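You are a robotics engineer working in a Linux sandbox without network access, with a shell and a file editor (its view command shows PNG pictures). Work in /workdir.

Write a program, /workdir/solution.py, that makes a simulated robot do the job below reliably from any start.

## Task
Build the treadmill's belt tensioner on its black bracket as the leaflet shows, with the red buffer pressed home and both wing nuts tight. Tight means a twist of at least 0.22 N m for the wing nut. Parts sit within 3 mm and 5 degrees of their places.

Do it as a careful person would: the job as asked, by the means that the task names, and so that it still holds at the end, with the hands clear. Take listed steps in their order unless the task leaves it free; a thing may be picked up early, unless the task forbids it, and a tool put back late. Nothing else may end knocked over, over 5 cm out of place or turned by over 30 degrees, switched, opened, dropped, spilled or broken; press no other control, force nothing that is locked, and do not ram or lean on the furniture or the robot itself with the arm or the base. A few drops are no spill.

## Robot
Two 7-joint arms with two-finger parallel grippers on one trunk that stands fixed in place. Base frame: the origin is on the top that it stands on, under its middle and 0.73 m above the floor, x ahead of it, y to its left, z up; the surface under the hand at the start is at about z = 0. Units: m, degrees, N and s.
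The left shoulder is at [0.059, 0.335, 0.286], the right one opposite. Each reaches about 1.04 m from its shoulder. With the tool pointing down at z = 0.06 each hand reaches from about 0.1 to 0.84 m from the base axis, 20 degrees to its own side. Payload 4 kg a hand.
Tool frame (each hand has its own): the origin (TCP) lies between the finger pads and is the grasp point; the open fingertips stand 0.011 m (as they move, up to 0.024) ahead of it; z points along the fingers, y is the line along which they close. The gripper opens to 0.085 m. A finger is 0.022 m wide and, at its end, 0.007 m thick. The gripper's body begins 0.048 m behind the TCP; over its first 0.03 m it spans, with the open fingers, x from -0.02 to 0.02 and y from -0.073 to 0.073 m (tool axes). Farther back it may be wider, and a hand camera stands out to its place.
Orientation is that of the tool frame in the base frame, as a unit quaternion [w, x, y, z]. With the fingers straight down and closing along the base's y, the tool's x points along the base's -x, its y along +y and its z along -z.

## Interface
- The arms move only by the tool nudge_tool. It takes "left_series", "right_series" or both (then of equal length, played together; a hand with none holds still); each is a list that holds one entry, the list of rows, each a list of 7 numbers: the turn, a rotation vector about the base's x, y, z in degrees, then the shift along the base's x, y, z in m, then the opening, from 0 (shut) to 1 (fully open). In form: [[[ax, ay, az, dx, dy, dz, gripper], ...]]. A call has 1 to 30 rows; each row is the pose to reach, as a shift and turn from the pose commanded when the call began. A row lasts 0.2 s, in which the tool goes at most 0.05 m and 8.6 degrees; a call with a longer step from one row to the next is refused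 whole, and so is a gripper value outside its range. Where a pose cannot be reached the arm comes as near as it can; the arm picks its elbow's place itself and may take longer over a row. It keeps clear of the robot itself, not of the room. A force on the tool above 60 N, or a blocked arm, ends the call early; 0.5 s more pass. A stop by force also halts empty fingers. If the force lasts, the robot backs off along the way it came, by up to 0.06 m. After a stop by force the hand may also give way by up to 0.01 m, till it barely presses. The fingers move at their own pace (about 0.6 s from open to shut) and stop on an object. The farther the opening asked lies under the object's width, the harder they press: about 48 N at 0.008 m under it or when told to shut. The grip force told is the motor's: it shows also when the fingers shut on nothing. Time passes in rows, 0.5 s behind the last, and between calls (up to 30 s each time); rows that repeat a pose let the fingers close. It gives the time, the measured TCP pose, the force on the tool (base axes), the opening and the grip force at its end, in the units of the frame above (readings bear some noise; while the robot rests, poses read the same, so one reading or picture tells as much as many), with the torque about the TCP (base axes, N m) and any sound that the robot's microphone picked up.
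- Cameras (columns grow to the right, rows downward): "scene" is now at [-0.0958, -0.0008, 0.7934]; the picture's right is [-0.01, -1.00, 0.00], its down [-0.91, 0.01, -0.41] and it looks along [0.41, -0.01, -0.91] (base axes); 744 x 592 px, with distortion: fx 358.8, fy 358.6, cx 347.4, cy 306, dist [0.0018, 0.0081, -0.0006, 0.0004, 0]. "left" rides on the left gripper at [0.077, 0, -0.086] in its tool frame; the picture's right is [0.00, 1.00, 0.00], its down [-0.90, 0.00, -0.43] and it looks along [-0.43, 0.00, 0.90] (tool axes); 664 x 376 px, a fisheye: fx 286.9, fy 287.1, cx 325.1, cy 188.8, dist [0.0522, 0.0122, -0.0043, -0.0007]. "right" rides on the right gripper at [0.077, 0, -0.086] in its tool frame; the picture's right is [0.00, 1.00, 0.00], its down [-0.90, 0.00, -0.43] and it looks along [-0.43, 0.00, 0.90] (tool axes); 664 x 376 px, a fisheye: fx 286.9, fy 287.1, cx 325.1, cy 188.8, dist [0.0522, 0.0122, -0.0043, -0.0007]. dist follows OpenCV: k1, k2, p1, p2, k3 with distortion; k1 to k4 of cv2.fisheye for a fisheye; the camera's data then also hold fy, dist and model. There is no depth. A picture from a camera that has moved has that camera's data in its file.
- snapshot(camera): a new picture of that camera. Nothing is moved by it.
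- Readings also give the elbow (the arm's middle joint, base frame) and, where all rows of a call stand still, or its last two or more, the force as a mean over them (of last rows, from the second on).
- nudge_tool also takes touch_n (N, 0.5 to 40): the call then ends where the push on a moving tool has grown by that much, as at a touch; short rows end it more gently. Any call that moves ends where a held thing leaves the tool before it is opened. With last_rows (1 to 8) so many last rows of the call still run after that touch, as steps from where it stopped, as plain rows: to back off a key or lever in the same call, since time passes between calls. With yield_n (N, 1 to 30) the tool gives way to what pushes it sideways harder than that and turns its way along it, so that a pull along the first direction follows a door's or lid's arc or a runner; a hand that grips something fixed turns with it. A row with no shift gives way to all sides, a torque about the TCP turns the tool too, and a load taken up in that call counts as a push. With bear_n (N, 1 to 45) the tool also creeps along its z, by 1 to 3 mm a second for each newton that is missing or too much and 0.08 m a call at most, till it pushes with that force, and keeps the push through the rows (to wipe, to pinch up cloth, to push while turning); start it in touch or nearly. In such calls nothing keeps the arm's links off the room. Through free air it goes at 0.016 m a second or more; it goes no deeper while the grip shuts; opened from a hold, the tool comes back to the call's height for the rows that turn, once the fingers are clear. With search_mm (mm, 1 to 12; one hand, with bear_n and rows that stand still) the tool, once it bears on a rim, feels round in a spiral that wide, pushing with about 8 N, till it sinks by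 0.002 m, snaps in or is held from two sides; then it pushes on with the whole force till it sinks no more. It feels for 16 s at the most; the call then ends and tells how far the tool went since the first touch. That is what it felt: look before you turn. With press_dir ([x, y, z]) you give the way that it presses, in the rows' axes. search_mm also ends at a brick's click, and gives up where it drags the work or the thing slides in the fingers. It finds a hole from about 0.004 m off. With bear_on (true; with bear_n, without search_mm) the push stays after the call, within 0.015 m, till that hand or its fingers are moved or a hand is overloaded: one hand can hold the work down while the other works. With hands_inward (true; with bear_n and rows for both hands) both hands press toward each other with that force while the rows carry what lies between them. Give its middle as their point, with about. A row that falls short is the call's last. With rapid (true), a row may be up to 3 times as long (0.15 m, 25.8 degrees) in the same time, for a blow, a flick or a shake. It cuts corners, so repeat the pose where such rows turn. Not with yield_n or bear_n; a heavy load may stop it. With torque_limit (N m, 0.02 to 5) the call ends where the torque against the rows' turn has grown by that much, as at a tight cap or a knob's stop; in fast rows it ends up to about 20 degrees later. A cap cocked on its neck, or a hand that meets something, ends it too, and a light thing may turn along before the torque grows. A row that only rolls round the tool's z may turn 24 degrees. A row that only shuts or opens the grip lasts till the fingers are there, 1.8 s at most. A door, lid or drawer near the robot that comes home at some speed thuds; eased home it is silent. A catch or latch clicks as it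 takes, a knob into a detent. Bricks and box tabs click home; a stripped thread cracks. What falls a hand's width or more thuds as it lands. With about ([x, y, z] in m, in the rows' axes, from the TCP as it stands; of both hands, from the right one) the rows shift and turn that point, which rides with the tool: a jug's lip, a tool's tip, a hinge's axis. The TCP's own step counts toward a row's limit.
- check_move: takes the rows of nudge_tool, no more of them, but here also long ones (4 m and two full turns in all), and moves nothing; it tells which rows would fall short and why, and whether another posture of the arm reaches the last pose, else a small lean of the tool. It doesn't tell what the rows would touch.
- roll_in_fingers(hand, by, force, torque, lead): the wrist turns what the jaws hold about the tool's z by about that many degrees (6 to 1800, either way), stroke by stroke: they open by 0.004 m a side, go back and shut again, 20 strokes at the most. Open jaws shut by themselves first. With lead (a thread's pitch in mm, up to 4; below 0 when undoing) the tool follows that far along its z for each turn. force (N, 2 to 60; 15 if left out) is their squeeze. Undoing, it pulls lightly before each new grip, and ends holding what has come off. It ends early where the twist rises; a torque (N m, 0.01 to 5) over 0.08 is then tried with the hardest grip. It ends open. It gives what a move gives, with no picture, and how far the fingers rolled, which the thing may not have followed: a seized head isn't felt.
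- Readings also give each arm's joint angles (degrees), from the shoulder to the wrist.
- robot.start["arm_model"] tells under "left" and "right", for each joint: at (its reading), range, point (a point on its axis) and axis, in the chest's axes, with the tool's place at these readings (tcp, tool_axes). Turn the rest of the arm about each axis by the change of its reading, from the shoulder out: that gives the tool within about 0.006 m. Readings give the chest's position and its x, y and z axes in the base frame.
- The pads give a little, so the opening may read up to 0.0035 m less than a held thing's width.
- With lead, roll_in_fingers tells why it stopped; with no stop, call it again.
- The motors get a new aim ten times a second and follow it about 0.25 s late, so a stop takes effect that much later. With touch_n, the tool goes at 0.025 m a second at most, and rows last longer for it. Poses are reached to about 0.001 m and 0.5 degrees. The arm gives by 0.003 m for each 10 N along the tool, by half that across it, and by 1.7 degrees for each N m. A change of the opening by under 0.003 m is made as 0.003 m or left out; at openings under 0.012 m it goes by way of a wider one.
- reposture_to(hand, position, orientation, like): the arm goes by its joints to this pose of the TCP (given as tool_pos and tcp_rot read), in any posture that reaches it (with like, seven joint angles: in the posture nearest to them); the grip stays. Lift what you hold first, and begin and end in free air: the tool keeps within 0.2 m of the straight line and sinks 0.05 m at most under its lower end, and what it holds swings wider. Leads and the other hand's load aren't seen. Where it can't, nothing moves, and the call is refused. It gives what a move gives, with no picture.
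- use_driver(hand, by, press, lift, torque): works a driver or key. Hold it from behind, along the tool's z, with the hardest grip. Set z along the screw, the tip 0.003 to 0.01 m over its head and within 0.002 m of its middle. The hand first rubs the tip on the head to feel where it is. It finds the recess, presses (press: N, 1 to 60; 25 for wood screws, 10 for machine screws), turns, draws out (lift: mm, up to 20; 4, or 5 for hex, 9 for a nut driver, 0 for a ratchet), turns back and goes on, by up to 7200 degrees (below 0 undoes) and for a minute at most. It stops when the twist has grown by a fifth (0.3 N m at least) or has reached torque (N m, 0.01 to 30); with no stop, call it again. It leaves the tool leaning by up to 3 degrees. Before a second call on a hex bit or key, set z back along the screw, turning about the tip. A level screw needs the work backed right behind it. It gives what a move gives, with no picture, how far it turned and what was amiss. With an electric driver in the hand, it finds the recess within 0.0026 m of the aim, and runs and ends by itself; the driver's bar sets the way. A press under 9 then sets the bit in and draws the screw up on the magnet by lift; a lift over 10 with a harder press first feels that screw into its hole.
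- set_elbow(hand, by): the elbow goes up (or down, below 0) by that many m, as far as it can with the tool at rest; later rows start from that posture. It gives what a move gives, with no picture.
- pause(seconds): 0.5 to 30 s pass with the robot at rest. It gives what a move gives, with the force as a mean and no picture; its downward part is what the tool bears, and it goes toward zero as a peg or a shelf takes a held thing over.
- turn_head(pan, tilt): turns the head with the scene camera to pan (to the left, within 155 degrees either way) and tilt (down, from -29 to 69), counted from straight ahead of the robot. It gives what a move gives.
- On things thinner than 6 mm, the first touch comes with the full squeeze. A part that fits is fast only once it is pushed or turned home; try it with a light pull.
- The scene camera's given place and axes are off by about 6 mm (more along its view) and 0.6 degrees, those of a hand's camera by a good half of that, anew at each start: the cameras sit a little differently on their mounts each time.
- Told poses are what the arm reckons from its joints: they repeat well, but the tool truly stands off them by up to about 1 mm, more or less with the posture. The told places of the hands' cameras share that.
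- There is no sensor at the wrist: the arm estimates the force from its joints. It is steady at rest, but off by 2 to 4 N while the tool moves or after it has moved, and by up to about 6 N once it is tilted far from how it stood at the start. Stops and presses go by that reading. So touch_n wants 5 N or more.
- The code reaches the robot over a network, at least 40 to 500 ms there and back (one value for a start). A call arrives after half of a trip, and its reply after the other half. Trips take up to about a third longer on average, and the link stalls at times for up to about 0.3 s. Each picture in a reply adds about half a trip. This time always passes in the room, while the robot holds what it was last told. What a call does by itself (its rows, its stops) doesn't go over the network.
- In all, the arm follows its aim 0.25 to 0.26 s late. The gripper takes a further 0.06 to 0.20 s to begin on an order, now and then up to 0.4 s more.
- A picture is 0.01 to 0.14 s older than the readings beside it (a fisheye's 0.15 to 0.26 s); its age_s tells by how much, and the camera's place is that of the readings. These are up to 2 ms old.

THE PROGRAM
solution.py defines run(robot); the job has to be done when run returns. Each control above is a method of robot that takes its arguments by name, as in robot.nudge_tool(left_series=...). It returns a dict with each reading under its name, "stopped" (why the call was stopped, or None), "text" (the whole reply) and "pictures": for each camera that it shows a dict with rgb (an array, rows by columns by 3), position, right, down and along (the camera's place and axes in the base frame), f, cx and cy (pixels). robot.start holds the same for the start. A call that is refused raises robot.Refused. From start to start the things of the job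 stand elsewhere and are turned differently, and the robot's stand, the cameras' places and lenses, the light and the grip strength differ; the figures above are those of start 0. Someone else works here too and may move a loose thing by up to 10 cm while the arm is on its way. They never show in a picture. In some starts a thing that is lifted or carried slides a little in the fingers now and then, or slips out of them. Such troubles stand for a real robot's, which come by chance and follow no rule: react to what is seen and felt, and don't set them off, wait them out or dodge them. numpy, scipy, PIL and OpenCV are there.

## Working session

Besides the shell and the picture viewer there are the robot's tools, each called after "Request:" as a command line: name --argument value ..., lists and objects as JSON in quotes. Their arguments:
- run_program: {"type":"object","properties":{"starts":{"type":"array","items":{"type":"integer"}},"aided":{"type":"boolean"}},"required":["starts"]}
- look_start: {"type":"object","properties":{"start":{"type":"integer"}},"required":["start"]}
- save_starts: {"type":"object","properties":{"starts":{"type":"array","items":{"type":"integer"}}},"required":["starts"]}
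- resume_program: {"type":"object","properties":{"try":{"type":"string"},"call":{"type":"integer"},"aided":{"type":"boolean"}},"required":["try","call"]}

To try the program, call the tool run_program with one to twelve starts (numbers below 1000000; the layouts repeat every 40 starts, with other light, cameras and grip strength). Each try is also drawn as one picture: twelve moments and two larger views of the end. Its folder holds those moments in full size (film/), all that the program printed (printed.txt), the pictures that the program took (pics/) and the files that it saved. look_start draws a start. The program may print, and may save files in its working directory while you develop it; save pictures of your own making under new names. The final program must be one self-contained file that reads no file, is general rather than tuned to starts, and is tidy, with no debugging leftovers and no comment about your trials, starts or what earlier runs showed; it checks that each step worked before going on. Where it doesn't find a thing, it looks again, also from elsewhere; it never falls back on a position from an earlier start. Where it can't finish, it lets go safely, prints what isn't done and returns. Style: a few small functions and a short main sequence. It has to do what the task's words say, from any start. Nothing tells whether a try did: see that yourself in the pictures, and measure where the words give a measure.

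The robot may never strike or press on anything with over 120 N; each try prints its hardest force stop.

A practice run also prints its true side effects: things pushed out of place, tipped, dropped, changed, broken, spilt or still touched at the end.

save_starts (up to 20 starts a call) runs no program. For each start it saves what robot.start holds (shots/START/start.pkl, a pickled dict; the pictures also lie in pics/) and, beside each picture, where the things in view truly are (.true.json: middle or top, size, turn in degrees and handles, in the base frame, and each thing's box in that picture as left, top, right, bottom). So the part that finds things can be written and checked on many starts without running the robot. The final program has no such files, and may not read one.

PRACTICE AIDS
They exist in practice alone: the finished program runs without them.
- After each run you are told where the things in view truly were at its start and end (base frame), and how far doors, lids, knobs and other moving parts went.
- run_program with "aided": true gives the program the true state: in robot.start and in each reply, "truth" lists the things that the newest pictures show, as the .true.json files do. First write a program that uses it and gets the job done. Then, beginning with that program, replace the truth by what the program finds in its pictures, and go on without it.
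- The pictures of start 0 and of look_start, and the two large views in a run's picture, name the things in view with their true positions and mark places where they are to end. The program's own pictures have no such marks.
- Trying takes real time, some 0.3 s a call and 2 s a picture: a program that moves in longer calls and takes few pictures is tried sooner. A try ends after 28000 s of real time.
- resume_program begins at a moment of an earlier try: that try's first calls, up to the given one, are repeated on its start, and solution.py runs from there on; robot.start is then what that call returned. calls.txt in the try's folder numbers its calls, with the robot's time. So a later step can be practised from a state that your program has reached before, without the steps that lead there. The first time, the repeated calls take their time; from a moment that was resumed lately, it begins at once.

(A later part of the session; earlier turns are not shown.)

```bash
cd /workdir && cat src/d_view.py src/e_fit.py src/f_room.py
```

```text
# --------------------------------------------------------------------------------------------- pictures

MOUNT = pose((76.8, 0, -85.6), (0, -25.48, 0)) @ rot_z(90)
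OPEN = 85.3


def fingertip(gap):
    """How far the fingertips stand ahead of the TCP."""
    return np.sqrt(57.1 ** 2 - (gap / 2 - 4.9) ** 2) - 32.7


def fingers(gap):
    """The shape of the fingers, as far as they are in their camera's way."""
    y, z = gap / 2, fingertip(gap)
    outlines = [(12, [(y - 0.5, z + 1), (y - 0.5, z - 38), (y + 9.5, z - 38), (y + 9.5, z + 1)]),
                (15, [(y + 4, z - 8), (y + 4, z - 58), (y + 34, z - 58), (y + 30, z - 44), (y + 14, z - 8)]),
                (21, [(y + 10, z - 37), (y + 1, z - 40), (5, -76), (60, -90), (y + 32, z - 50)])]
    return Shape([Prism(outline, -half, half, rot_z(a) @ SIDEWAYS) for half, outline in outlines for a in (0, 180)])


class View:
    """A picture of a hand's fisheye camera, with that hand's pose and the things that may block its sight."""

    def __init__(self, picture, gap, mount=MOUNT):
        told = pose(np.multiply(picture["position"], 1000))
        told[:3, :3] = Rotation.from_matrix(np.c_[picture["right"], picture["down"], picture["along"]]).as_matrix()
        self.tool, self.mount = told @ inv(MOUNT), mount
        self.blockers = [(fingers(gap), self.tool)]
        self.rgb = picture["rgb"].astype(np.float32) / 255
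        self.balance = np.float32(0.7 / np.percentile(self.rgb.max(2), 80))
        self.focal = np.array([picture["f"], picture["fy"]])
        self.centre = np.array([picture["cx"], picture["cy"]]) - 0.5
        self.bend = np.r_[picture["dist"][::-1], 1]

    def from_hand(self):
        """The same picture, placed in the tool frame."""
        view = copy.copy(self)
        view.tool, view.blockers = np.eye(4), [(shape, inv(self.tool) @ T) for shape, T in self.blockers]
        return view

    def among(self, things):
        """The same picture, with more things that may block its sight."""
        view = copy.copy(self)
        view.blockers = self.blockers + list(things)
        return view

    @property
    def eye(self):
        return apply(self.tool, self.mount[:3, 3])

    def project(self, points):
        p = (points - self.eye) @ (self.tool @ self.mount)[:3, :3]
        off = norm(p[..., :2]) + 1e-9
        angle = np.minimum(np.arctan2(off, p[..., 2]), 1.5)
        return p[..., :2] * (angle * np.polyval(self.bend, angle ** 2) / off)[..., None] * self.focal + self.centre

    def slopes(self, points):
        """By how many pixels each point moves for a mm along x, y and z."""
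        return self.project(points[..., None, :] + np.eye(3)) - self.project(points)[..., None, :]

    def shows(self, points):
        pixels = self.project(points)
        seen = (pixels > 3).all(1) & (pixels < np.subtract(self.rgb.shape[1::-1], 4)).all(1)
        seen &= norm(pixels - self.centre) < 1.1 * self.focal[0]
        for shape, T in self.blockers:
            centre = apply(T, shape.middle) - self.eye
            behind = seen & (norm(np.cross(unit(points - self.eye), centre)) < shape.radius)
            if behind.any():
                seen[behind] = ~shape.hides(apply(inv(T), points[behind]), apply(inv(T), self.eye))
        return seen

    def colours(self, points):
        """The picture's colours where the points lie."""
        return cv2.remap(self.rgb, np.float32(self.project(points)[None]), None, cv2.INTER_LINEAR)[0]

    def unblocked(self):
        """Which pixels show something other than the blockers."""
        mask = np.ones(self.rgb.shape[:2], np.uint8)
        for shape, T in self.blockers:
            for solid in shape.solids:
                cv2.fillConvexPoly(mask, cv2.convexHull(np.int32(self.project(apply(T, solid.corners)) + 0.5)), 0)
        return cv2.erode(mask, np.ones((3, 3)), borderValue=0)

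    def outline(self, shape, T):
        """The edge points of a shape that should show, their pixels, and the normals to the edges there."""
        points, tangents = joined([shape.edges(apply(inv(T), self.eye))], T)
        seen = self.shows(points)
        pixels = self.project(points[seen])
        along = unit(self.project(points[seen] + 0.1 * tangents[seen]) - pixels)
        return points[seen], pixels, np.c_[-along[:, 1], along[:, 0]]

    def nearest_edges(self, pixels, normals, width):
        """How far along each normal the picture's best edge lies, and how clear it is (0 to 1)."""
        steps = np.arange(-int(2 * width) - 3, int(2 * width) + 4) / 2
        across, aside = pixels[:, None] + normals[:, None] * steps[:, None], normals[:, None, ::-1] * (-1, 1)
        profile = sum(cv2.remap(self.rgb, np.float32(across + k * aside), None, cv2.INTER_CUBIC) for k in (-1, 0, 1))
        slope, steps = norm(profile[:, 4:] + profile[:, 3:-1] - profile[:, 1:-3] - profile[:, :-4]) / 6, steps[3:-3]
        before, here, after = slope[:, :-2], slope[:, 1:-1], slope[:, 2:]
        merit = np.sqrt(here) * (here >= np.maximum(before, after)) * np.exp(-(steps / width) ** 2)
        best = np.arange(len(pixels)), merit.argmax(1)
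        fine = 0.25 * (before - after)[best] / np.minimum((before - 2 * here + after)[best], -1e-6)
        return steps[best[1]] + fine.clip(-0.5, 0.5), np.clip(here[best] / 0.1 - 0.2, 0, 1) * (merit[best] > 0)

    @cached_property
    def edge_maps(self):
        """For eight directions, how clear an edge across that direction each pixel is."""
        dx, dy = (cv2.Sobel(cv2.GaussianBlur(self.rgb, (0, 0), 0.7), -1, *order) / 4 for order in ((1, 0), (0, 1)))
        slopes = np.array([norm(dx * np.cos(a) + dy * np.sin(a)) for a in np.pi / 8 * np.arange(8)], np.float32)
        return np.maximum(slopes - 1.3 * np.roll(slopes, 4, 0) - 0.008, 0) / (slopes + 0.04)
# ---------------------------------------------------------------------------------------------- fitting

FREE, LEVEL = (20, 20, 2, 20, 20, 20), (20, 20, 2, 0.02, 0.02, 20)


def refine(shape, start, views, spread=FREE, widths=(4, 3, 2, 2, 1.5, 1.5)):
    """Moves a shape till its edges lie on those of the pictures; the spread says how far it may shift and turn."""
    T, moved, stiffness = start, np.zeros(6), np.diag(1 / np.square(spread))
    for width in widths:
        middle, rows = apply(T, shape.middle), []
        for view in views:
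            points, pixels, normals = view.outline(shape, T)
            if len(points):
                pull = (view.slopes(points) * normals[:, None]).sum(2)
                rows.append(np.c_[pull, np.radians(np.cross(points - middle, pull)),
                                  np.transpose(view.nearest_edges(pixels, normals, width))])
        if not rows:
            break
        slopes, offsets, clarity = (np.squeeze(part) for part in np.hsplit(np.vstack(rows), [6, 7]))
        step = np.zeros(6)
        for _ in range(4):
            weighted = slopes.T * clarity / (1 + (3 * (offsets - slopes @ step) / width) ** 2) / 2
            step = np.linalg.solve(weighted @ slopes + stiffness, weighted @ offsets - stiffness @ moved)
        T, moved = pose(middle + step[:3], step[3:]) @ pose(-middle) @ T, moved + step
    return T


def agreement(shape, T, views):
    """The share of a shape's edges that the pictures show where they should be."""
    hits = [np.zeros(5)]
    for view in views:
        _, pixels, normals = view.outline(shape, T)
        if len(pixels):
            offsets, clarity = view.nearest_edges(pixels, normals, 2)
            hits.append(np.minimum(2 * clarity, 1) * np.exp(-(offsets / 1.2) ** 2))
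    return np.concatenate(hits).mean()


class OpenFingers:
    """Edges of the open gripper that its camera sees, in the tool frame."""

    middle = MOUNT[:3, 3]
    lines = [(10.8, 50.2, 8.7, 10.1, 43.75, 9.7), (7.8, 42.65, 11.45, -4.9, 42.65, 11.45),
             (-10.6, 42.65, 6, -10.65, 42.65, -24.5), (7.5, 55.8, -10.1, 7.55, 55.8, -21.4),
             (7.9, 66.3, -33.2, 7.9, 61.1, -31.3), (17.3, 29.15, -48.95, 17.5, 23.75, -55.3),
             (10.75, 13.3, -48.15, 11.35, 7.75, -48.45), (11.35, 49.2, 1, 11.5, 49.05, -22.8),
             (11.5, 43.9, 9.5, 11.6, 43.9, -22.6), (11.9, 49.8, -26.65, 11.45, 46.1, -26.1)]

    def edges(self, eye):
        return joined([line(*np.reshape(ends, (2, 3)) * (1, side, 1), 1) for ends in self.lines for side in (-1, 1)])


def shift_scores(view, shape, T, shifts, maps):
    """How well the edges of a shape meet those of a picture, for each of many small shifts of its pose."""
    points, pixels, normals = view.outline(shape, T)
    if len(points) < 10:
        return np.zeros(len(shifts))
    some = np.linspace(0, len(points) - 1, min(len(points), 120)).astype(int)
    ways = np.round(np.arctan2(normals[some, 1], normals[some, 0]) * 8 / np.pi).astype(int) % 8
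    moves = np.round(shifts @ view.slopes(points.mean(0))).astype(int)
    low, high = moves.min(0), moves.max(0) + 1
    width, height = high - low
    corners = np.clip(np.round(pixels[some]).astype(int) + low + 64, 0, np.subtract(maps.shape[:0:-1], high - low))
    scores = sum(maps[way, y:y + height, x:x + width] for way, (x, y) in zip(ways, corners))
    return scores[moves[:, 1] - low[1], moves[:, 0] - low[0]] / len(some)


def scan(shape, guesses, views, reach, blur, spread=FREE, keep=5):
    """Shifts each guessed pose about within reach, refines the best ones and gives the one that agrees most."""
    step = max(0.5, max(reach) / 14)
    shifts = np.array(list(product(*(step * np.arange(-int(r / step), int(r / step) + 1) for r in reach))))
    maps = [np.pad(ndimage.gaussian_filter(view.edge_maps, (0, blur, blur)), ((0, 0), (64, 64), (64, 64)))
            for view in views]
    ranked = []
    for T in guesses:
        scores = sum(shift_scores(view, shape, T, shifts, m) for view, m in zip(views, maps))
        ranked.append((scores.max(), pose(shifts[scores.argmax()]) @ T))
    ranked.sort(key=lambda entry: -entry[0])
    fits = [refine(shape, T, views, spread, (3 * blur, 2 * blur, 3, 2, 2, 1.5, 1.5)) for _, T in ranked[:keep]]
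    return max(((T, agreement(shape, T, views)) for T in fits), key=lambda entry: entry[1])


def find_mount(views):
    """How a camera truly sits on its hand, from where it sees the open finger pads."""
    views = [view.from_hand() for view in views]
    for view in views:
        view.blockers = []
    guesses = [pose((x, 0, z)) for x in range(-9, 10, 3) for z in range(-14, 15)]
    seen, _ = scan(OpenFingers(), guesses, views, (2, 8, 0), 1, (4, 3, 4, 0.25, 0.25, 0.25))
    return inv(seen) @ MOUNT
# -------------------------------------------------------------------------------------------- free space

PLAY = 14
BEHIND = Shape([Prism([(250, -17), (450, -17), (450, 255), (345, 255)], -400, 105, SIDEWAYS),  # the leaflet
                box(105, 700, 300, 450, -17, 30)])
TRUNK = Shape([Cylinder(52, 0, 62), box(-120, 65, -30, 30, 0, 122), Cylinder(24, 0, 900),
               *(Cylinder(54, 0, 900, 59, y) for y in (335, -335)),
               *(box(5, 59, y - 36, y + 36, 0, 110) for y in (335, -335))])


def plate_points(outline, levels, spacing):
    """Points over a plate of each finger, from its outline (y, z) and some levels of x."""
    rim = np.vstack([np.linspace(a, b, 2 + int(norm(np.subtract(b, a)) / spacing)) for a, b in pairwise(outline)])
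    return np.array([(x, side * y, z) for x in levels for side in (-1, 1) for y, z in np.unique(rim, axis=0)])


@cache
def hull(gap):
    """Points over the fingers, and over the rest of the hand with its wrist and camera, in the tool frame."""
    y, z = gap / 2, fingertip(gap)
    pads = plate_points([(y, z - 37), (y, z), (y + 8, z), (y + 8, z - 20)], np.linspace(-11, 11, 5), 5)
    knuckles = plate_points([(y + 14, z - 20), (y + 14, z - 32), (y + 26, z - 43), (y + 26, z - 55)], (-9, 0, 9), 6)
    links = plate_points([(0, -50), (13, -50), (y + 7, z - 39), (y + 26, z - 50), (68, -80)], (-19, 0, 19), 12)
    camera = list(product((58, 80, 102), np.linspace(-50, 50, 7), (-80, -120)))
    rings = [circle(38 if depth < 130 else 47, -depth, 15)[0] for depth in range(65, 360, 20)]
    return np.vstack([pads, knuckles]), np.vstack([links, camera, *rings])


def closing_fingers(width):
    """Points over the way that the fingers go as they close on a thing, short of the thing itself."""
    gaps = width + 10, min(width + PLAY, OPEN)
    return np.vstack([hull(gap)[0] + (fingertip(width) - fingertip(gap)) * UP for gap in gaps])


class Relief:
    """How high things stand at each place of the table, on a grid of 1 mm."""

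    corner, size = np.array([-300, -950]), (1200, 1900)

    def __init__(self, things, ground=None):
        self.heights = ground.heights.copy() if ground else np.zeros(self.size, np.float32)
        self.widened = {}
        for shape, T in things:
            for solid in shape.solids:
                cells = self.cells(apply(T, solid.corners))
                area = tuple(slice(axis.min(), axis.max() + 1) for axis in cells)
                feet = np.moveaxis(np.mgrid[area], 0, -1).reshape(-1, 2) + self.corner
                begin, end = solid.span(apply(inv(T), np.c_[feet, 0 * feet[:, 0]]), T[2:3, :3])
                tops = np.where(end > begin, end, 0).reshape(self.heights[area].shape)
                self.heights[area] = np.maximum(self.heights[area], tops)

    def cells(self, points):
        return tuple((points[..., k] - self.corner[k] + 0.5).astype(int).clip(0, self.size[k] - 1) for k in (0, 1))

    def room(self, poses, points, margin):
        """For each pose, how far its points stay above everything that stands within a margin around them."""
        if margin not in self.widened:
            disc = cv2.getStructuringElement(cv2.MORPH_ELLIPSE, (2 * margin + 1,) * 2)
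            self.widened[margin] = cv2.dilate(self.heights, disc)
        points = apply(np.asarray(poses), points)
        return (points[..., 2] - self.widened[margin][self.cells(points)]).min(-1)

    def crowding(self, tools, width):
        """For each pose of a hand that grips or lets go, a cost for being close to things; infinite if it touches."""
        near, far = closing_fingers(width), hull(width)[1]
        costs = np.where(self.room(tools, near, 2) > 0, 0, np.inf)
        free = np.isfinite(costs)
        tools = tools[free]
        around = self.room(tools, far, 14)
        costs[free] = (np.where((self.room(tools, far, 7) > 3) & (around > -150), 0, np.inf) + 6 * (around < 12)
                       + 6 * (self.room(tools, near, 4) < 0) + 2 * (self.room(tools, near, 7) < 0))
        return costs

    def is_well_clear(self, tools, points, margin=14):
        """Whether the points of a hand keep a good distance, also from things that may have been moved."""
        return (self.room(tools, points, margin) > 15) & (apply(np.asarray(tools), points)[..., 2].min(-1) > 95)
```

```bash
cd /workdir && cat src/g_hand.py src/h_find.py
```

```text
# ------------------------------------------------------------------------------------------------ hands

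UPPER_ARM, FOREARM, WRIST = 421.0, 314.0, 309.5
NOTHING = np.zeros((0, 3))


def between(a, b, share):
    return placed(pose(turn=share * turn_of(b @ inv(a))) @ a, a[:3, 3] + share * (b[:3, 3] - a[:3, 3]))


def in_rows(goals, step=48):
    """Poses that lead straight from goal to goal, by at most a step in each row."""
    poses = []
    for a, b in pairwise(goals):
        count = 1 + int(max(norm((b - a)[:3, 3]) / step, norm(turn_of(b @ inv(a))) / 8.4))
        poses += [between(a, b, (k + 1) / count) for k in range(count)]
    return poses


def lean_and_yaw(tool):
    lean = swing(-UP, tool[:3, 2])
    return lean, heading(-(pose(turn=-lean) @ tool)[:2, 0])


def upright_tool(x, y, z, yaw=180):
    return pose((x, y, z)) @ rot_z(yaw) @ DOWN


class Hand:
    """One arm with its gripper and camera. It keeps track of the pose that was commanded last."""

    def __init__(self, robot, name):
        self.robot, self.name = robot, name
        self.side = 1 if name == "left" else -1
        self.shoulder = 1000 * np.add(robot.start["chest position"], robot.start["arm_model"][name]["point"][1])
        self.home, self.rest = upright_tool(340, 130 * self.side, 180), upright_tool(300, 700 * self.side, 350)
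        self.mount, self.opening, self.load, self.heard = MOUNT, OPEN, NOTHING, ""
        self.read(robot.start)
        self.aim = self.pose

    def read(self, reply):
        self.pose = pose(np.multiply(reply[self.name + "_tool_pos"], 1000),
                         Rotation.from_quat(np.roll(reply[self.name + "_tcp_rot"], -1)).as_rotvec(degrees=True))
        self.force = np.array(reply[self.name + "_contact_force"])
        self.torque = np.array(reply[self.name + "_wrist_torque"])
        self.gap = 1000 * reply[self.name + "_finger_gap"]
        self.is_holding = reply[self.name + "_finger_force"] > 1.5
        self.heard += reply.get("heard") or ""
        self.joints = reply[self.name + "_joint angles"]
        return reply["stopped"] or ("out of reach" if "out of reach" in reply["text"] else None)

    def series(self, poses):
        """The rows for a run of poses, counted from the aim."""
        rows, last = [], np.zeros(3)
        for T in poses:
            turn = turn_of(T @ inv(self.aim))
            last = turn - 360 * unit(turn) if norm(turn - last) > 180 else turn
            rows.append(np.r_[last, (T - self.aim)[:3, 3] / 1000, self.opening / OPEN].tolist())
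        return {self.name + "_series": [rows]}

    def order(self, control, **arguments):
        """Has the robot do something. Tells why it stopped short, if it did."""
        try:
            return self.read(control(**arguments))
        except self.robot.Refused as refusal:
            raise Trouble(f"the {self.name} arm cannot do as asked: {refusal}") from refusal

    def play(self, poses, **options):
        """Goes through the poses, a row each. Tells why it stopped short, if it did."""
        for first in range(0, len(poses), 30):
            rows = poses[first:first + 30]
            stopped = self.order(self.robot.nudge_tool, **self.series(rows), **options)
            if stopped and "line" in stopped:
                way = unit((rows[-1] - self.aim)[:3, 3])
                self.aim = pose(way * (way @ (self.pose - self.aim)[:3, 3])) @ self.aim
            else:
                self.aim = self.pose if stopped else rows[-1]
            if stopped:
                return stopped
        return None

    def move(self, *goals, step=48, rest=0, opening=None, **options):
        self.opening = self.opening if opening is None else min(opening, OPEN)
        poses = in_rows([self.aim, *goals], step) or [self.aim]
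        return self.play(poses + poses[-1:] * rest, **options)

    def height_over(self, T):
        return self.pose[2, 3] - T[2, 3]

    def let_go(self, width, rise=30):
        self.move(opening=width + PLAY, rest=1)
        self.load = NOTHING
        self.move(lifted(self.aim, rise), step=15)

    def set_down(self):
        """Lowers what it still holds till that touches something, and lets go of it there."""
        if len(self.load) and self.is_holding:
            self.move(lifted(self.aim, -apply(self.aim, self.load)[:, 2].min()), step=4, touch_n=7)
            self.let_go(self.gap)
        self.load = NOTHING

    def look(self):
        return View(self.robot.snapshot(camera=self.name)["pictures"][self.name], self.gap, self.mount)

    def straighten(self):
        """Goes to its place of rest in the usual posture: elbow up, and the wrist in the middle of its range."""
        self.move(lifted(self.aim, max(0, 350 - self.aim[2, 3])))
        stopped = self.order(self.robot.reposture_to, hand=self.name, position=(self.rest[:3, 3] / 1000).tolist(),
                             orientation=np.roll(Rotation.from_matrix(self.rest[:3, :3]).as_quat(), 1).tolist(),
                             like=[-heading(self.rest[:3, 3] - self.shoulder), 20, 0, 80, 0, 80, 0])
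        self.aim = self.pose if stopped else self.rest

    def is_twisted(self):
        return self.joints[1] < 0 or abs(self.joints[2]) > 65

    def posture(self, tools):
        """With the elbow up: the wrist's distance from the shoulder, its bend and its roll."""
        ahead, outward = tools[..., :3, 2], tools[..., :3, 0]
        span = tools[..., :3, 3] - WRIST * ahead - self.shoulder
        length, along = norm(span)[..., None], unit(span)
        to_elbow = (UPPER_ARM ** 2 - FOREARM ** 2 + length ** 2) / (2 * length)
        rise = np.sqrt(np.maximum(UPPER_ARM ** 2 - to_elbow ** 2, 0))
        forearm = unit(span - to_elbow * along - rise * unit(UP - along * along[..., 2:]))
        back = unit(np.cross(forearm, np.cross(UP, along)))
        back = back - (dot(back, ahead) / (1.001 + dot(forearm, ahead)))[..., None] * (forearm + ahead)
        roll = np.arctan2(dot(np.cross(back, outward), ahead), dot(back, outward))
        return length[..., 0], angle_between(forearm, ahead), np.degrees(roll)

    def strain(self, tools):
        """For each pose, a cost for being awkward to reach; infinite where it is out of reach."""
        length, bend, roll = self.posture(tools)
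        cost = (roll / 55) ** 2 + np.maximum(abs(length - 470) - 160, 0) / 8 + np.maximum(bend - 90, 0) / 3
        reached = (length > 256) & (length < 712) & (bend < 110) & (abs(roll) < 140)
        return np.where(reached, cost + lean_of(tools) / 8 + (lean_of(tools) / 14) ** 2, np.inf)

    def points(self):
        return np.vstack([*hull(round(self.gap)), *hull(round(self.opening)), self.load])

    def arc(self, start, goal, height):
        """Poses that lead up to a height, round the arm's own foot and down to the goal."""
        ends = [lifted(T, max(0, height - apply(T, self.points())[:, 2].min())) for T in (start, goal)]
        (lean0, yaw0), (lean1, yaw1) = (lean_and_yaw(T) for T in ends)
        wrists = [apply(T, (0, 0, -WRIST)) - self.shoulder for T in ends]
        roll0, roll1 = self.posture(np.array(ends))[2]
        expected = wrap(heading(wrists[1]) - heading(wrists[0])) - (roll1 - roll0)
        yaw = expected + wrap(yaw1 - yaw0 - expected)
        nearest = min(290, *(norm(wrist[:2]) for wrist in wrists))
        poses = [ends[0]]
        for share in np.linspace(0, 1, 2 + int(max(norm(wrists[1] - wrists[0]) / 140, abs(yaw) / 50)))[1:-1]:
            T = pose(turn=lean0 + share * (lean1 - lean0)) @ rot_z(yaw0 + share * yaw) @ DOWN
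            wrist = wrists[0] + share * (wrists[1] - wrists[0])
            wrist[:2] *= max(1, nearest / norm(wrist[:2]))
            x, y, _ = self.shoulder + wrist + WRIST * T[:3, 2]
            poses.append(placed(T, (x, y, ends[0][2, 3] + share * (ends[1][2, 3] - ends[0][2, 3]))))
        return poses + [ends[1], goal]

    def routes(self, start, goal, relief):
        """Yields ways to the goal that pass well above everything: straight ones first, then by way of home."""
        for margin, stops, height in product((14, 4), ([], [self.home]), (105, 135, 190, 280)):
            poses = [T for a, b in pairwise([start, *stops, goal]) for T in self.arc(a, b, height)]
            if relief.is_well_clear(in_rows(poses[:-1]), self.points(), margin).all():
                yield poses

    def can_follow(self, poses):
        try:
            return "short" not in self.robot.check_move(**self.series(poses))["text"]
        except self.robot.Refused:
            return False

    def travel(self, goal, relief, then=()):
        """Goes to the goal, if it can get there and on through the poses that follow."""
        for poses in islice(self.routes(self.aim, goal, relief), 5):
            if self.can_follow([*poses, *then]):
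                if self.move(*poses, rest=2):
                    raise Trouble(f"the {self.name} hand was stopped on its way")
                return True
        return False
# ---------------------------------------------------------------------------------------------- finding

BOARD_COLOUR = (0.78, 0.68, 0.5)
COLOURS = {  # lowest and highest hue, saturation and brightness
    "black": ((0, 0, 0), (360, 0.45, 0.42)), "grey": ((0, 0, 0.35), (360, 0.19, 9)),
    "red": ((345, 0.5, 0.15), (12, 1, 9)), "orange": ((12, 0.45, 0.5), (27, 1, 9)),
    "yellow": ((33, 0.6, 0.1), (60, 1, 9)), "blue": ((190, 0.45, 0.15), (230, 1, 9)),
}
LOOKS = {  # colour and radius from above, in the order in which the parts are sought
    "arm": ("blue", 66), "guide": ("yellow", 40), "pulley": ("grey", 27), "buffer": ("red", 13),
    "bearing": ("orange", 13), "bush": ("yellow", 15), "spacer": ("yellow", 9), "washer": ("grey", 12),
    "nut": ("grey", 14),
}
RESTS = {  # the ways in which a part may lie
    "arm": [rot_y(0), rot_y(13), rot_y(-13), *(rot_x(roll) for roll in (20, -20, 90, -90))],
    "guide": [rot_y(0), rot_y(90), rot_x(90)],
    "nut": [rot_y(0), rot_y(180), rot_x(123), *(rot_x(90) @ rot_z(roll) for roll in (-18, 0, 18))],
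    **{kind: [rot_y(tilt) for tilt in (0, 28, 100, 180)] for kind in ("bush", "buffer")},
    **{kind: [rot_y(tilt) for tilt in (0, 28, 90)] for kind in ("pulley", "bearing", "spacer")},
    "washer": [rot_y(0), rot_y(28)],
}
ROUND = ("bush", "buffer", "pulley", "bearing", "spacer", "washer")
EITHER_WAY_UP = ("pulley", "bearing", "spacer", "washer")
LEVELS = np.array([0, 9, 17])
ON_TABLE = (20, 20, 0.01, 0.01, 0.01, 20)


class Part:
    def __init__(self, kind, T):
        self.kind, self.shape, self.pose = kind, SHAPES[kind], T

    def __iter__(self):
        return iter((self.shape, self.pose))

    @property
    def middle(self):
        return apply(self.pose, self.shape.middle)


def turned(shape, T, turn):
    """A pose turned about the middle of its shape."""
    middle = apply(T, shape.middle)
    return pose(middle, turn) @ pose(-middle) @ T


def resting(shape, turn, level):
    """The pose, turned like this, that has its middle over the origin and its lowest point at a level."""
    T = placed(turn, -turn[:3, :3] @ shape.middle)
    return lifted(T, level - apply(T, shape.corners)[:, 2].min())


def shows_holes(T, views):
    """Above zero where the pictures show the guide's holes in the bottom face that this pose gives it."""
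    spots, score = apply(T, [(0, y, 0) for y in (24, -24, 16, -16, 31, -31)]), 0
    for view in views:
        facing = dot(unit(view.eye - T[:3, 3]), -T[:3, 2])
        if facing > 0.35 and view.shows(spots).all():
            holes, inner, outer = view.colours(spots)[:, :2].sum(1).reshape(3, 2)
            score += facing * (0.87 - (holes / np.minimum(inner, outer)).mean()) / norm(view.eye - T[:3, 3])
    return score


def tidied(kind, T, views, up=UP):
    """Of the poses that look alike, the one that is the right way up if it can be, with a level y axis if round."""
    shape = SHAPES[kind]
    flipped = turned(shape, T, 180 * T[:3, 1])
    if kind == "guide":
        return max(T, flipped, key=lambda T: shows_holes(T, views) + 1e-4 * T[:3, 2] @ up)
    T = flipped if kind in EITHER_WAY_UP and T[2, 2] < 0 else T
    return T @ rot_z(heading(T[2])) if kind in ROUND else T


def fit_lying(kind, middle, views, level=11):
    """The pose of a part that lies about a place and a level, and how well the pictures agree with it."""
    shape = SHAPES[kind]
    guesses = [pose(middle) @ rot_z(yaw) @ resting(shape, rest, level - middle[2]) for rest in RESTS[kind]
               for yaw in range(0, 1 if kind in ROUND and abs(rest[2, 2]) > 0.99 else 360, 15)]
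    blur = max(1, 10 * shape.radius / norm(views[0].eye - middle))
    reach = 8 + shape.radius / 8
    T, quality = scan(shape, guesses, views, (reach, reach, 13), blur)
    T = T @ rot_z(heading(T[2])) if kind in ROUND else T
    axis = abs(T[2, :3]).argmax()
    square = refine(shape, turned(shape, T, swing(T[:3, axis] * T[2, axis], UP)), views, LEVEL, (2, 2, 1.5, 1.5))
    if agreement(shape, square, views) > quality - 0.04:
        T = square
    if kind == "nut" and abs(T[2, 2]) < 0.25:
        T = turned(shape, T, swing(T[:3, 2], T[:3, 2] * (1, 1, 0)))
    drop = min(LEVELS - apply(T, shape.corners)[:, 2].min(), key=abs)
    if abs(drop) < 3:
        T = refine(shape, lifted(T, drop), views, ON_TABLE, (3, 2, 2))
    return T, quality


def fit_held(part, views, squeeze):
    """Where a part sits in the hand: about where it was taken, unless the pictures clearly show that it has slid."""
    views = [view.from_hand() for view in views]
    shape = Group([(part.shape, np.diag([1, squeeze if part.kind == "buffer" else 1, 1, 1]) @ part.grip)], part.grip)
    firm = refine(shape, part.grip, views, (1.5, 0.3, 0.4, 0.7, 1, 0.7))
    fits = [(firm, agreement(shape, firm, views))]
    for angles, doubt in (([0], 0.19), (range(-40, 41, 4), 0.26)):
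        guesses = [pose((0, 0, 18), (0, angle, 0)) @ pose((0, 0, -18)) @ part.grip for angle in angles]
        slid, quality = scan(shape, guesses, views, (10, 1, 10), 1, (4, 0.5, 4, 2, 5, 2))
        fits.append((slid, quality - doubt))
    trace("held", part.kind, *(x for T, q in fits for x in (inv(part.grip) @ T, q)), grip=part.grip, squeeze=squeeze)
    return max(fits, key=lambda fit: fit[1])[0]


def has_colour(view, colour):
    """Which pixels of a picture are of this colour."""
    low, high = np.array(COLOURS[colour])
    hsv = cv2.cvtColor(view.rgb * view.balance, cv2.COLOR_RGB2HSV)
    has_hue = (hsv[..., 0] - low[0]) % 360 <= (high[0] - low[0] - 1e-3) % 360
    return has_hue & ((hsv >= low) & (hsv <= high))[..., 1:].all(-1)


class Overview:
    """Pictures from above, laid onto planes over the table to look for patches of colour."""

    def __init__(self, views, misses_of):
        self.views, self.misses_of = views, misses_of
        self.places = np.moveaxis(np.mgrid[5:22:8, -50:560:2, -640:640:2], 0, -1)[..., [1, 2, 0]]
        self.pixels = [np.float32(view.project(self.places)) for view in views]
        self.area = self.places[0, ..., 0] < 440
        self.weights = [self.worth(view, self.places[1]) for view in views]

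    @staticmethod
    def worth(view, places):
        return (330 / norm(places - view.eye)) ** 4

    def best_views(self, place, things):
        views = [view.among(things) for view in self.views]
        around = place + 15 * np.vstack([np.eye(3), -np.eye(3)[:2], np.zeros(3)])
        return sorted(views, key=lambda view: -self.worth(view, place) * view.shows(around).mean() ** 2)[:3]

    def patches(self, colour, radius, things):
        """The places that look most like a patch of this colour and size, best first."""
        found, total = 0, 0.15
        for view, pixels, weight in zip(self.views, self.pixels, self.weights):
            free = view.among(things).unblocked()
            both = np.float32(np.dstack([has_colour(view, colour) * free, free]))
            match, free = np.moveaxis([cv2.remap(both, plane, None, cv2.INTER_LINEAR) for plane in pixels], -1, 0)
            found, total = found + weight * match, total + weight * free
        off = 2 * norm(np.moveaxis(np.mgrid[-45:46, -45:46], 0, -1))
        inner, outer = off <= radius, (off > radius + 6) & (off < radius + 20)
        kernel = inner / inner.sum() - outer / outer.sum()
        scores = np.array([cv2.filter2D(plane, -1, kernel) for plane in self.area * found / total])
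        least = max(0.04, 0.3 * scores.max())
        while scores.max() > least:
            place = self.places[np.unravel_index(scores.argmax(), scores.shape)]
            yield place, scores.max()
            scores[:, norm((self.places[0] - place)[..., :2]) < 1.3 * radius + 4] = 0

    def find_board(self):
        """The pose of the board, which has the bracket at its origin."""
        whole, fits = Shape(SHAPES["bracket"].solids + PLATE.solids + BOARD.solids[:1], spacing=4), []
        for place, _ in islice(self.patches("black", 66, [(TRUNK, np.eye(4))]), 3):
            turns = [rot_z(yaw) for yaw in range(0, 360, 5)]
            guesses = chain(pose((*place[:2], 17)), turns, pose(-PLATE.middle * (1, 1, 0)))
            fits.append(scan(whole, guesses, self.best_views(place, []), (48, 48, 0), 3, ON_TABLE))
        if not fits or max(quality for _, quality in fits) < 0.4:
            raise Trouble("the bracket is not to be seen")
        return refine(BOARD, max(fits, key=lambda fit: fit[1])[0], self.views, ON_TABLE)

    def keep_to(self, board):
        """Limits the search to the board's surroundings, and balances the pictures by its colour."""
        wood = apply(board, list(product(range(-250, 370, 15), range(70, 235, 15), [-8])))
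        for view in self.views:
            alike = [other for other in self.views if other.mount is view.mount and other.shows(wood).any()]
            view.balance = np.float32(BOARD_COLOUR / np.median(np.vstack(
                [other.colours(wood[other.shows(wood)]) for other in alike]), 0))
        area = Shape([box(-430, 105, -400, 244, -99, 99), box(105, 540, -400, 296, -99, 99)])
        self.area = area.distance(apply(inv(board), self.places[0])) < 0

    def find(self, kind, count, things, least):
        """Up to so many parts of a kind that the pictures show at least this well."""
        fits = []
        for place, score in islice(self.patches(*LOOKS[kind], things), count + 2 if count else 0):
            T, quality = fit_lying(kind, place, self.best_views(place, things))
            if quality > least:
                part = Part(kind, tidied(kind, T, self.views))
                fits.append((quality * score ** 0.2 * 0.85 ** self.misses_of(part), part))
        return [part for _, part in sorted(fits, key=lambda fit: -fit[0])[:count]]

    def find_parts(self, kinds, things, plate):
        """The parts of these kinds among the things that are known. The lettered plate is searched last."""
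        parts = []
        for kind in sorted(set(kinds), key=list(LOOKS).index):
            is_grey = LOOKS[kind][0] == "grey"
            found = self.find(kind, kinds.count(kind), things + parts + [plate] * is_grey, 0.5)
            parts += found + self.find(kind, is_grey * (kinds.count(kind) - len(found)), things + parts + found, 0.63)
        return parts
```

```bash
cd /workdir && cat src/i_plan.py src/j_table.py src/k_take.py
```

```text
# --------------------------------------------------------------------------------------------- planning

Step = namedtuple("Step", "kind base x z entry straddle")
STEPS = [  # where each part sits on its base, how far above that it engages, and the opening that presses it
    Step("bush", "bracket", 0, 0, 20, 13),
    Step("buffer", "bracket", 50, 0, 21, 0),
    Step("arm", "bracket", 0, 8, 11.5, 22),
    Step("washer", "bracket", 0, 22, 21, 13),
    Step("nut", "bracket", 0, 26, 17, None),
    Step("spacer", "arm", 95, 12, 40, 13),
    Step("bearing", "arm", 95, 24, 29.7, 14),
    Step("pulley", "arm", 95, 24, 9, 34),
    Step("bearing", "arm", 95, 43, 14, 14),
    Step("washer", "arm", 95, 52, 22, 13),
    Step("nut", "arm", 95, 56, 18, None),
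    Step("guide", "bracket", 138, 0, 25, 0),
]
HUB, PITCH, TWIST = 10, 1.25, 0.42

Faces = namedtuple("Faces", "width low high tips headings places cost", defaults=(range(0, 360, 15), [np.eye(4)], 0))
WING_TIPS = Faces(39, 11, 18, 6.5, (90, 270), cost=30)
NUT_ENDS = Faces(19, -3, 3, -7, (0, 180), [pose((0, 0, 9.5), (90, 0, 0))], cost=60)
FACES = {  # where a part can be held: how wide it is between which heights, and how far down the fingertips go
    "bush": [Faces(18, 8, 22, 9), Faces(30, 0, 8, 1)], "buffer": [Faces(16, 8, 23, 9), Faces(26, 0, 8, 1)],
    "washer": [Faces(25, 0, 4, 0.5)], "spacer": [Faces(18, 0, 12, 1.5)], "bearing": [Faces(30, 0, 9, 5)],
    "pulley": [Faces(55, 0, 28, 0.5)],
    "arm": [Faces(36, 0, 12, 1.5, (0, 180), [pose((x, 0, 0)) for x in (-5, 5, 15, 25, 40, 55, 70, 105)]),
            Faces(10, 26, 50, 30, (90, 270), [pose((95, 0, 0))], cost=60)],
    "nut": [Faces(16, 0, HUB, 2, (0, 180)), WING_TIPS, NUT_ENDS],
    "guide": [Faces(72, 32, 62, 37, (0, 180)), Faces(72, 0, 30, 5, (0, 180)),
              Faces(18, 32, 62, 37, (90, 270), [pose((0, y, 0)) for y in (-24, 0, 24)]),
              Faces(62, -9, 9, -8, (0, 180), [pose((0, y, 31)) @ SIDEWAYS for y in (-18, 0, 18)], cost=40)],
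}
Hold = namedtuple("Hold", "cost grip width")
Goals = namedtuple("Goals", "poses costs lean on_seat")


def covered(faces, poses):
    """How long a stretch of the faces lies between the pads, for poses of the faces in the tool frame."""
    lines = list(product((-1, 1), (-1.4, 0, 1.4), np.linspace(faces.low, faces.high, 9)))
    points = apply(poses, [(x, side * faces.width / 2, z) for side, x, z in lines])
    behind = fingertip(faces.width) - points[..., 2]
    inside = (abs(points[..., 0]) < 10.7) & (behind > 0.2) & (behind > abs(points[..., 0]) - 8.5) & (behind < 36)
    return inside.reshape(-1, 2, 27).mean(2).min(1) * (faces.high - faces.low)


def holds_on(faces, part, hand, relief):
    """The ways of taking a part by some faces; the fingers go as far down as their surroundings allow."""
    middle = (faces.low + faces.high) / 2
    frames = chain(part.pose, faces.places, [rot_z(a) for a in faces.headings])
    roll = wrap(2 * heading(frames[0, 2])) / 2 if faces is WING_TIPS and abs(part.pose[2, 2]) < 0.7 else 0
    ways = chain(pose((0, 0, middle), (0, 0, np.clip(roll, -22, 22))), [rot_y(a) for a in range(0, 360, 10)],
                 [pose((x, 0, middle - faces.tips - fingertip(faces.width))) for x in (0, -3.5, 3.5, -7, 7)])
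    tools, frames = chain(frames, ways), np.repeat(frames, len(ways), 0)
    steepest = 6 if faces is WING_TIPS and part.pose[2, 2] < 0.7 else 22 if faces is NUT_ENDS else 62
    keep = (lean_of(tools) < steepest) & np.isfinite(hand.strain(tools))
    tools, frames = tools[keep], frames[keep]
    upward = UP - tools[:, :3, 1] * tools[:, 2:3, 1]
    for most in (2, 2, 2, 2, 4, 8):
        lack = np.clip(0.4 - relief.room(tools, closing_fingers(faces.width), 2), 0, most)
        tools[:, :3, 3] += lack[:, None] * upward / upward[:, 2:]
    rests = inv(tools) @ frames
    stretch = covered(faces, rests)
    costs = (40 / np.clip(stretch, 0.1, 14) + 0.4 * abs(apply(rests, (0, 0, middle))[:, 0]) + faces.cost
             + 0.1 * norm(apply(tools, (0, 0, 18)) - part.middle) + hand.strain(tools) + hand.strain(lifted(tools, 90)))
    keep = (stretch > 2) & np.isfinite(costs)
    costs = costs[keep] + relief.crowding(tools[keep], faces.width)
    return [Hold(cost, inv(tool) @ part.pose, faces.width) for cost, tool in zip(costs, tools[keep]) if cost < np.inf]


def seat_goals(step, seat, lean):
    """The poses in which a part may be let go on its seat."""
    yaws = {"arm": [0], "guide": [0, 180]}.get(step.kind, range(0, 360, 15))
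    drops = [drop + (step.entry - HUB) * (step.kind == "nut") for drop in (0, 2, 4.5, 8, 12)]
    drops = [drop for drop in drops if drop < step.entry - 3.5]
    poses = chain([lifted(seat, drop) for drop in drops], [rot_z(yaw) for yaw in yaws])
    return Goals(poses, 2.0 * np.repeat(drops, len(yaws)), lean, True)


def upright_turns(part):
    """The ways in which a part may be set down so that it stands; a small one that lay may drop the last bit."""
    righting = swing(part.pose[:3, 2], UP)
    tilts = (0, 14, 27, 35) if norm(righting) > 45 and part.kind != "guide" else (0,)
    yaws = [rot_z(yaw) for yaw in range(0, 360, 30)]
    return chain(yaws, [pose(turn=righting - tilt * unit(righting)) for tilt in tilts], part.pose)


def lying_turns(part):
    """The ways in which a part may be laid on its side, so that a hand can stand it up from there."""
    sides = {"arm": [rot_x(90)], "nut": [rot_x(90), rot_x(123), rot_x(150)]}.get(part.kind, [rot_y(90)])
    sides = [part.pose] if abs(part.pose[2, 2]) < 0.3 else sides
    return [rot_z(way - heading(side[:3, 2])) @ side for side in sides for way in (60, 90, 120, -60, -90, -120)]


def board_goals(part, turns, board, fitters, relief):
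    """The poses, turned in one of these ways, in which a part may be laid on the board for a hand that can fit it."""
    spots = apply(board, list(product(range(-230, 350, 20), range(-50, 210, 20), [-8])))
    shifts = [pose(spot) for spot in spots]
    strains = np.min([hand.strain(chain(shifts, upright_tool(0, 0, 25))) for hand in fitters], 0)
    goals = []
    for turn in turns:
        poses = chain(shifts, resting(part.shape, turn, 0))
        corners = apply(inv(board) @ poses, part.shape.corners[::5]) * (1, 1, 0)
        is_on_board = (BOARD.solids[0].distance(corners - 12 * UP) < 0).all(1)
        is_free = is_on_board & (relief.room(poses, part.shape.points, 14) > -0.5)
        costs = (strains + norm(spots - apply(board, FREE_MIDDLE)) / 15 + (angle_between(turn[:3, 2], UP) / 5.5) ** 2
                 + 15 * (relief.room(poses, part.shape.points, 30) < -0.5) + np.where(is_free, 0, np.inf))
        goals += [(poses[k], costs[k]) for k in np.argsort(costs)[:150] if costs[k] < np.inf]
    return Goals(np.array([T for T, _ in goals]), np.array([cost for _, cost in goals]), 66, False)


def best_goals(hand, hold, goals, relief, slack=0):
    """The best few of the goals for a part that is held in this way, with their costs."""
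    tools = goals.poses @ inv(hold.grip)
    costs = goals.costs + hand.strain(tools) + hand.strain(lifted(tools, 80))
    if goals.on_seat:
        lever = norm((apply(tools, (0, 0, 18)) - goals.poses[:, :3, 3])[:, :2])
        costs += np.where(lever < 80, 1.5 * np.maximum(lever - 16, 0), np.inf)
    best = np.argsort(costs)
    best = best[np.isfinite(costs[best]) & (lean_of(tools[best]) < goals.lean)]
    best = best[relief.room(tools[best], hull(hold.width)[1][::5], 7) > 3][:120]
    costs = costs[best] + relief.crowding(lifted(tools[best], slack), hold.width)
    return [(costs[k], goals.poses[best[k]]) for k in np.argsort(costs)[:4] if costs[k] < np.inf]


def ranked_plans(hands, holds, goals, relief):
    """The cheapest ways of taking a part to one of the goals, as (cost, hand, hold, goal)."""
    plans = []
    for hand, extra in hands.items() if len(goals.poses) else ():
        cosines = [min((goals.poses[:, 2, :3] @ -hold.grip[2, :3]).max(), 1) for hold in holds[hand]]
        leans = np.degrees(np.arccos(cosines))
        order = np.argsort([hold.cost + 2 * (lean / 12) ** 2 for hold, lean in zip(holds[hand], leans)])
        found = ((holds[hand][k], cost, goal) for k in [k for k in order if leans[k] < goals.lean][:250]
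                 for cost, goal in best_goals(hand, holds[hand][k], goals, relief)[:1])
        plans += [(extra + hold.cost + cost, hand, hold, goal) for hold, cost, goal in islice(found, 25)]
    return sorted(plans, key=lambda plan: plan[0])


def shoves(hand, part, board, relief):
    """Yields ways of pushing a part to a freer place with the shut fingers, as (cost, hand, first pose, last pose)."""
    for way, turn, lean, length in product(range(0, 360, 20), (90, -90), (0, 20, -20), (25, 45)):
        frame = pose(part.middle) @ rot_z(way)
        ahead, aside, _ = apply(inv(frame) @ part.pose, part.shape.points).T
        steps = [pose(share * length * frame[:3, 0]) for share in np.linspace(0, 1, 8)]
        behind = pose((ahead[abs(aside) < 16].min() - 12, 0, 0), (lean, 0, 0))
        tools = chain(steps, frame @ behind @ upright_tool(0, 0, fingertip(0), turn))
        drop = relief.room(tools, hull(0)[0], 2).min() - 1.5
        tools, places = lifted(tools, -drop), chain(steps[2:], part.pose)
        floors = relief.room(places, part.shape.points, 0)
        if drop > 0 and floors.min() > -1.5 and floors[-1] < 3 and relief.room(tools, hull(0)[1], 14).min() > 3:
            crowded = sum(relief.room(places[-1], part.shape.points, margin) < -1.5 for margin in (4, 7, 14, 30))
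            remote = norm(places[-1, :3, 3] - apply(board, FREE_MIDDLE))
            yield hand.strain(tools).max() + 15 * crowded + 0.7 * remote + length / 3, hand, tools[0], tools[-1]


def sights(hand, part, relief):
    """Pairs of poses from which a hand can have a close look at a part, best first."""
    leans = [rot_x(0)] + [rot_z(a) @ rot_x(lean) @ rot_z(-a) for lean in (18, 36) for a in range(0, 360, 45)]
    tools = chain(pose(part.middle), leans, [rot_z(yaw) @ DOWN for yaw in range(0, 360, 30)],
                  [pose((-50, 0, -distance)) for distance in (100, 130, 170)])
    pairs = tools[:, None] @ [pose((0, side * (50 + 0.4 * part.shape.radius), 0)) for side in (-1, 1)]
    costs = hand.strain(pairs).mean(1) + norm(tools[:, :3, 3] - part.middle) / 8
    if part.kind == "guide":  # one of its end faces has to show, to tell where its holes are
        facing = abs(unit(apply(pairs, MOUNT[:3, 3]) - part.middle) @ part.pose[:3, 2]).max(1)
        costs += 300 * np.maximum(0.65 - facing, 0)
    reached = pairs[np.argsort(costs)[:np.isfinite(costs).sum()]]
    return [pair for pair in reached if relief.is_well_clear(pair, hand.points()).all()]
# ------------------------------------------------------------------------------------------------ table

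SURVEY = [(370, 450, 0), (370, 120, 0), (210, 120, 15), (240, 520, 15)]


class Missing(Trouble):
    """A part is not where it was thought to be."""


class Job:
    """What is known of the table, and the two hands that work on it."""

    def __init__(self, robot):
        self.hands = [Hand(robot, "right"), Hand(robot, "left")]
        self.ground, self.board = Relief([(TRUNK, np.eye(4))]), None
        self.loose, self.fitted, self.misses, self.surveys = [], [], [], 0

    def things(self, but=None):
        return [part for part in self.fitted + self.loose if part is not but]

    def steps_left(self):
        return STEPS[len(self.fitted[1:]):]

    def relief(self, but=None):
        return Relief(self.things(but), self.ground)

    def base(self, step):
        return next(part for part in self.fitted if part.kind == step.base)

    def seat(self, step):
        return self.base(step).pose @ pose((step.x, 0, step.z))

    def misses_of(self, part):
        """How often a part was not found, or not caught, at the place where this one lies."""
        return sum(kind == part.kind and norm(place - part.middle) < 15 for kind, place in self.misses)

    def park(self, hand):
        if not np.allclose(hand.aim, hand.rest) and (hand.is_twisted() or not hand.travel(hand.rest, self.relief())):
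            hand.straighten()

    def use(self, hand):
        """Makes room for a hand, and sees to it that its arm is in the usual posture."""
        for other in self.hands:
            if other is not hand:
                self.park(other)
        if hand.is_twisted():
            hand.straighten()

    def sweep(self, hand):
        """Pictures of one hand's side of the table, from other places than the last time."""
        self.use(hand)
        hand.opening, shift = OPEN, [(0, 0, 0), (-30, -50, 0), (-15, 60, 0)][self.surveys % 3]
        poses = [upright_tool(x, hand.side * y, 275) @ rot_y(-lean) for x, y, lean in np.add(SURVEY, shift)]
        views = [hand.look() for T in poses if hand.travel(T, self.relief())]
        hand.mount = find_mount(views) if hand.mount is MOUNT else hand.mount
        for view in views:
            view.mount = hand.mount
        return views

    def survey(self):
        """Looks over the table for the parts that are still needed."""
        overview = Overview([view for hand in self.hands for view in self.sweep(hand)], self.misses_of)
        self.surveys += 1
        if self.board is None:
            self.board = overview.find_board()
            self.ground = Relief([(shape, self.board) for shape in (BOARD, PLATE, BEHIND)], self.ground)
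            self.fitted = [Part("bracket", self.board)]
        overview.keep_to(self.board)
        kinds = [step.kind for step in self.steps_left()]
        self.loose = overview.find_parts(kinds, [(TRUNK, np.eye(4)), *self.fitted], (PLATE, self.board))
        trace("survey", self.board, *(f"{p.kind} {np.round(p.middle)}" for p in self.loose))

    def goal_sets(self, part, step, seat_too=True):
        """Yields where a part may go next, the best kind of place first."""
        seat, relief = self.seat(step), self.relief(but=part)
        above = chain(pose(seat[:3, 3]), [upright_tool(0, 0, 25, yaw) for yaw in (120, 180, 240)])
        fitters = [hand for hand in self.hands if hand.strain(above).min() < np.inf] or self.hands
        if seat_too:
            yield seat_goals(step, seat, 16)
        yield board_goals(part, upright_turns(part), self.board, fitters, relief)
        if seat_too and part.kind not in ("buffer", "arm", "guide"):
            yield seat_goals(step, seat, 56)
        yield board_goals(part, lying_turns(part), self.board, fitters, relief)

    def plans(self, part, step, favourite):
        """Yields ways of bringing a part nearer to its seat, best first."""
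        relief = self.relief()
        wings_and_hub = apply(part.pose, [(-22, 0, 14), (0, 0, HUB / 2), (22, 0, 14)])
        is_level = np.ptp(self.ground.heights[self.ground.cells(wings_and_hub)]) < 1
        usable = [faces for faces in FACES[part.kind] if is_level or faces is not WING_TIPS]
        holds = {hand: [hold for faces in usable for hold in holds_on(faces, part, hand, relief)]
                 for hand in self.hands}
        hands = {hand: 0 if hand is favourite else 8 for hand in self.hands}
        for goals in self.goal_sets(part, step):
            yield from ranked_plans(hands, holds, goals, self.relief(but=part))[:18:3]

    def approach(self, options, part):
        """Brings an empty hand to the first of some (hand, poses) that it can go through."""
        relief = self.relief(but=part)
        for hand, (first, *then) in options:
            self.use(hand)
            if norm(turn_of(first @ inv(hand.aim))) < 25 and norm((first - hand.aim)[:2, 3]) < 25:
                if not hand.move(first, step=10, rest=1):
                    return hand, then
            elif hand.travel(first, relief, then):
                return hand, then
        raise Trouble(f"the {part.kind} cannot be reached on its seat")
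# --------------------------------------------------------------------------------------- taking parts up

def inspect(job, hand, part):
    """Has a close look at a loose part, to know just how it lies. Tells whether the hand got there."""
    job.use(hand)
    hand.opening, relief = OPEN, job.relief()
    for first, second in sights(hand, part, relief)[:12:2]:
        if hand.travel(first, relief, [second]):
            views = [hand.look()]
            hand.move(second, rest=2)
            views = [view.among(job.things(but=part)) for view in (*views, hand.look())]
            level = max(11, apply(part.pose, part.shape.corners)[:, 2].min() - 6)
            T, quality = fit_lying(part.kind, part.middle, views, level)
            trace("inspect", hand.name, part.kind, part.pose, T, quality)
            if quality < (0.58 if job.misses_of(part) < 2 else 0.4):
                raise Missing(f"the {part.kind} is no longer where it was")
            part.pose = tidied(part.kind, T, views, part.pose[:3, 2])
            return True
    return False


def shove(job, part):
    """Pushes a part a little way with the shut fingers, to where there is more room for taking it."""
    relief = job.relief(but=part)
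    part.pose = lifted(part.pose, -max(relief.room([part.pose], part.shape.points, 0)[0], -5))
    ways = [way for hand in job.hands for way in shoves(hand, part, job.board, relief) if way[0] < np.inf]
    for _, hand, first, last in sorted(ways, key=lambda way: way[0])[:12:2]:
        job.use(hand)
        hand.opening = 0
        if hand.travel(lifted(first, 2 * part.shape.radius), job.relief(), [first, last]):
            trace("shove", hand.name, first, last)
            if not hand.move(first, step=4, touch_n=9):
                hand.move(last, step=4, touch_n=12)
            way = (hand.aim - first)[:3, 3] * (1, 1, 0)
            part.pose = pose(way - 4 * unit(way)) @ part.pose
            back = pose(-3 * unit(way)) @ hand.aim
            hand.move(back, lifted(back, 2 * part.shape.radius), step=10)
            return


def grip(job, hand, part, hold):
    """Looks once more from just above a part, takes it and lifts it."""
    views = [hand.look().among(job.things(but=part))]
    T, quality = scan(part.shape, [part.pose], views, (4, 4, 0), 1, (2, 2, 0.01, 0.01, 0.01, 2))
    trace("before grip", (T - part.pose)[:3, 3], quality)
    if quality < 0.38:
        raise Missing(f"the {part.kind} is no longer where it was")
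    part.pose, tool = T, T @ inv(hold.grip)
    hand.move(placed(tool, (*tool[:2, 3], hand.aim[2, 3])))
    hand.move(lifted(tool, -2.2 if hold.width == WING_TIPS.width else -0.5), step=4, touch_n=9)
    trace("down", (hand.pose - tool)[:3, 3], hand.force)
    if hand.height_over(tool) < 2:
        squash = 0.33 * hold.width if part.kind == "buffer" else 0
        hand.move(opening=hold.width - (squash or 9), rest=2)
        hand.heard = ""
        trace("grip", hand.gap, hand.force, hand.is_holding, (hand.pose - tool)[:3, 3])
        part.grip = inv(lifted(tool, hand.height_over(tool))) @ part.pose
        is_caught = hand.is_holding and -6 - squash < hand.gap - hold.width < 3
        if is_caught and not hand.move(lifted(hand.aim, 25), step=10):
            hand.load = apply(part.grip, part.shape.points)
            return
    hand.let_go(hold.width)
    raise Trouble(f"the fingers did not get hold of the {part.kind}")


def pick_up(job, part, step, favourite):
    """Takes a part in the best way that can be carried through. Gives the hand and its hold, if there is one."""
    for _, hand, hold, goal in job.plans(part, step, favourite):
        job.use(hand)
        hand.opening = min(hold.width + PLAY, OPEN)
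        tool = part.pose @ inv(hold.grip)
        onward = next(hand.routes(tool, goal @ inv(hold.grip), job.relief(but=part)), None)
        clear = apply(part.pose, part.shape.corners)[:, 2].max() - apply(tool, hull(hold.width)[0])[:, 2].min()
        if onward and hand.travel(lifted(tool, clear + 8), job.relief(), [tool, *onward]):
            trace("plan", hand.name, _, hold.width, "lean", lean_of(tool), "then", lean_of(goal @ inv(hold.grip)), goal)
            grip(job, hand, part, hold)
            return hand, hold
    return None


def fetch(job, step):
    """Finds a part for a step and takes it up; one that gives trouble is pushed elsewhere for the next try."""
    parts = [part for part in job.loose if part.kind == step.kind]
    if not parts:
        raise Missing(f"no {step.kind} is to be seen")
    part = min(parts, key=lambda part: (job.misses_of(part), norm(part.middle - job.seat(step)[:3, 3])))
    active = max(job.hands, key=lambda hand: norm((hand.aim - hand.rest)[:3, 3]))
    likely = [hand for _, hand, _, _ in islice(job.plans(part, step, active), 1)]
    try:
        looker = next((hand for hand in likely + job.hands if inspect(job, hand, part)), None)
        taken = job.misses_of(part) % 3 < 2 and pick_up(job, part, step, looker)
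    except Trouble:
        job.misses.append((part.kind, part.middle))
        raise
    if not taken:
        job.misses.append((part.kind, part.middle))
        shove(job, part)
        raise Trouble(f"the {step.kind} could not be taken as it lay")
    return part, *taken
```

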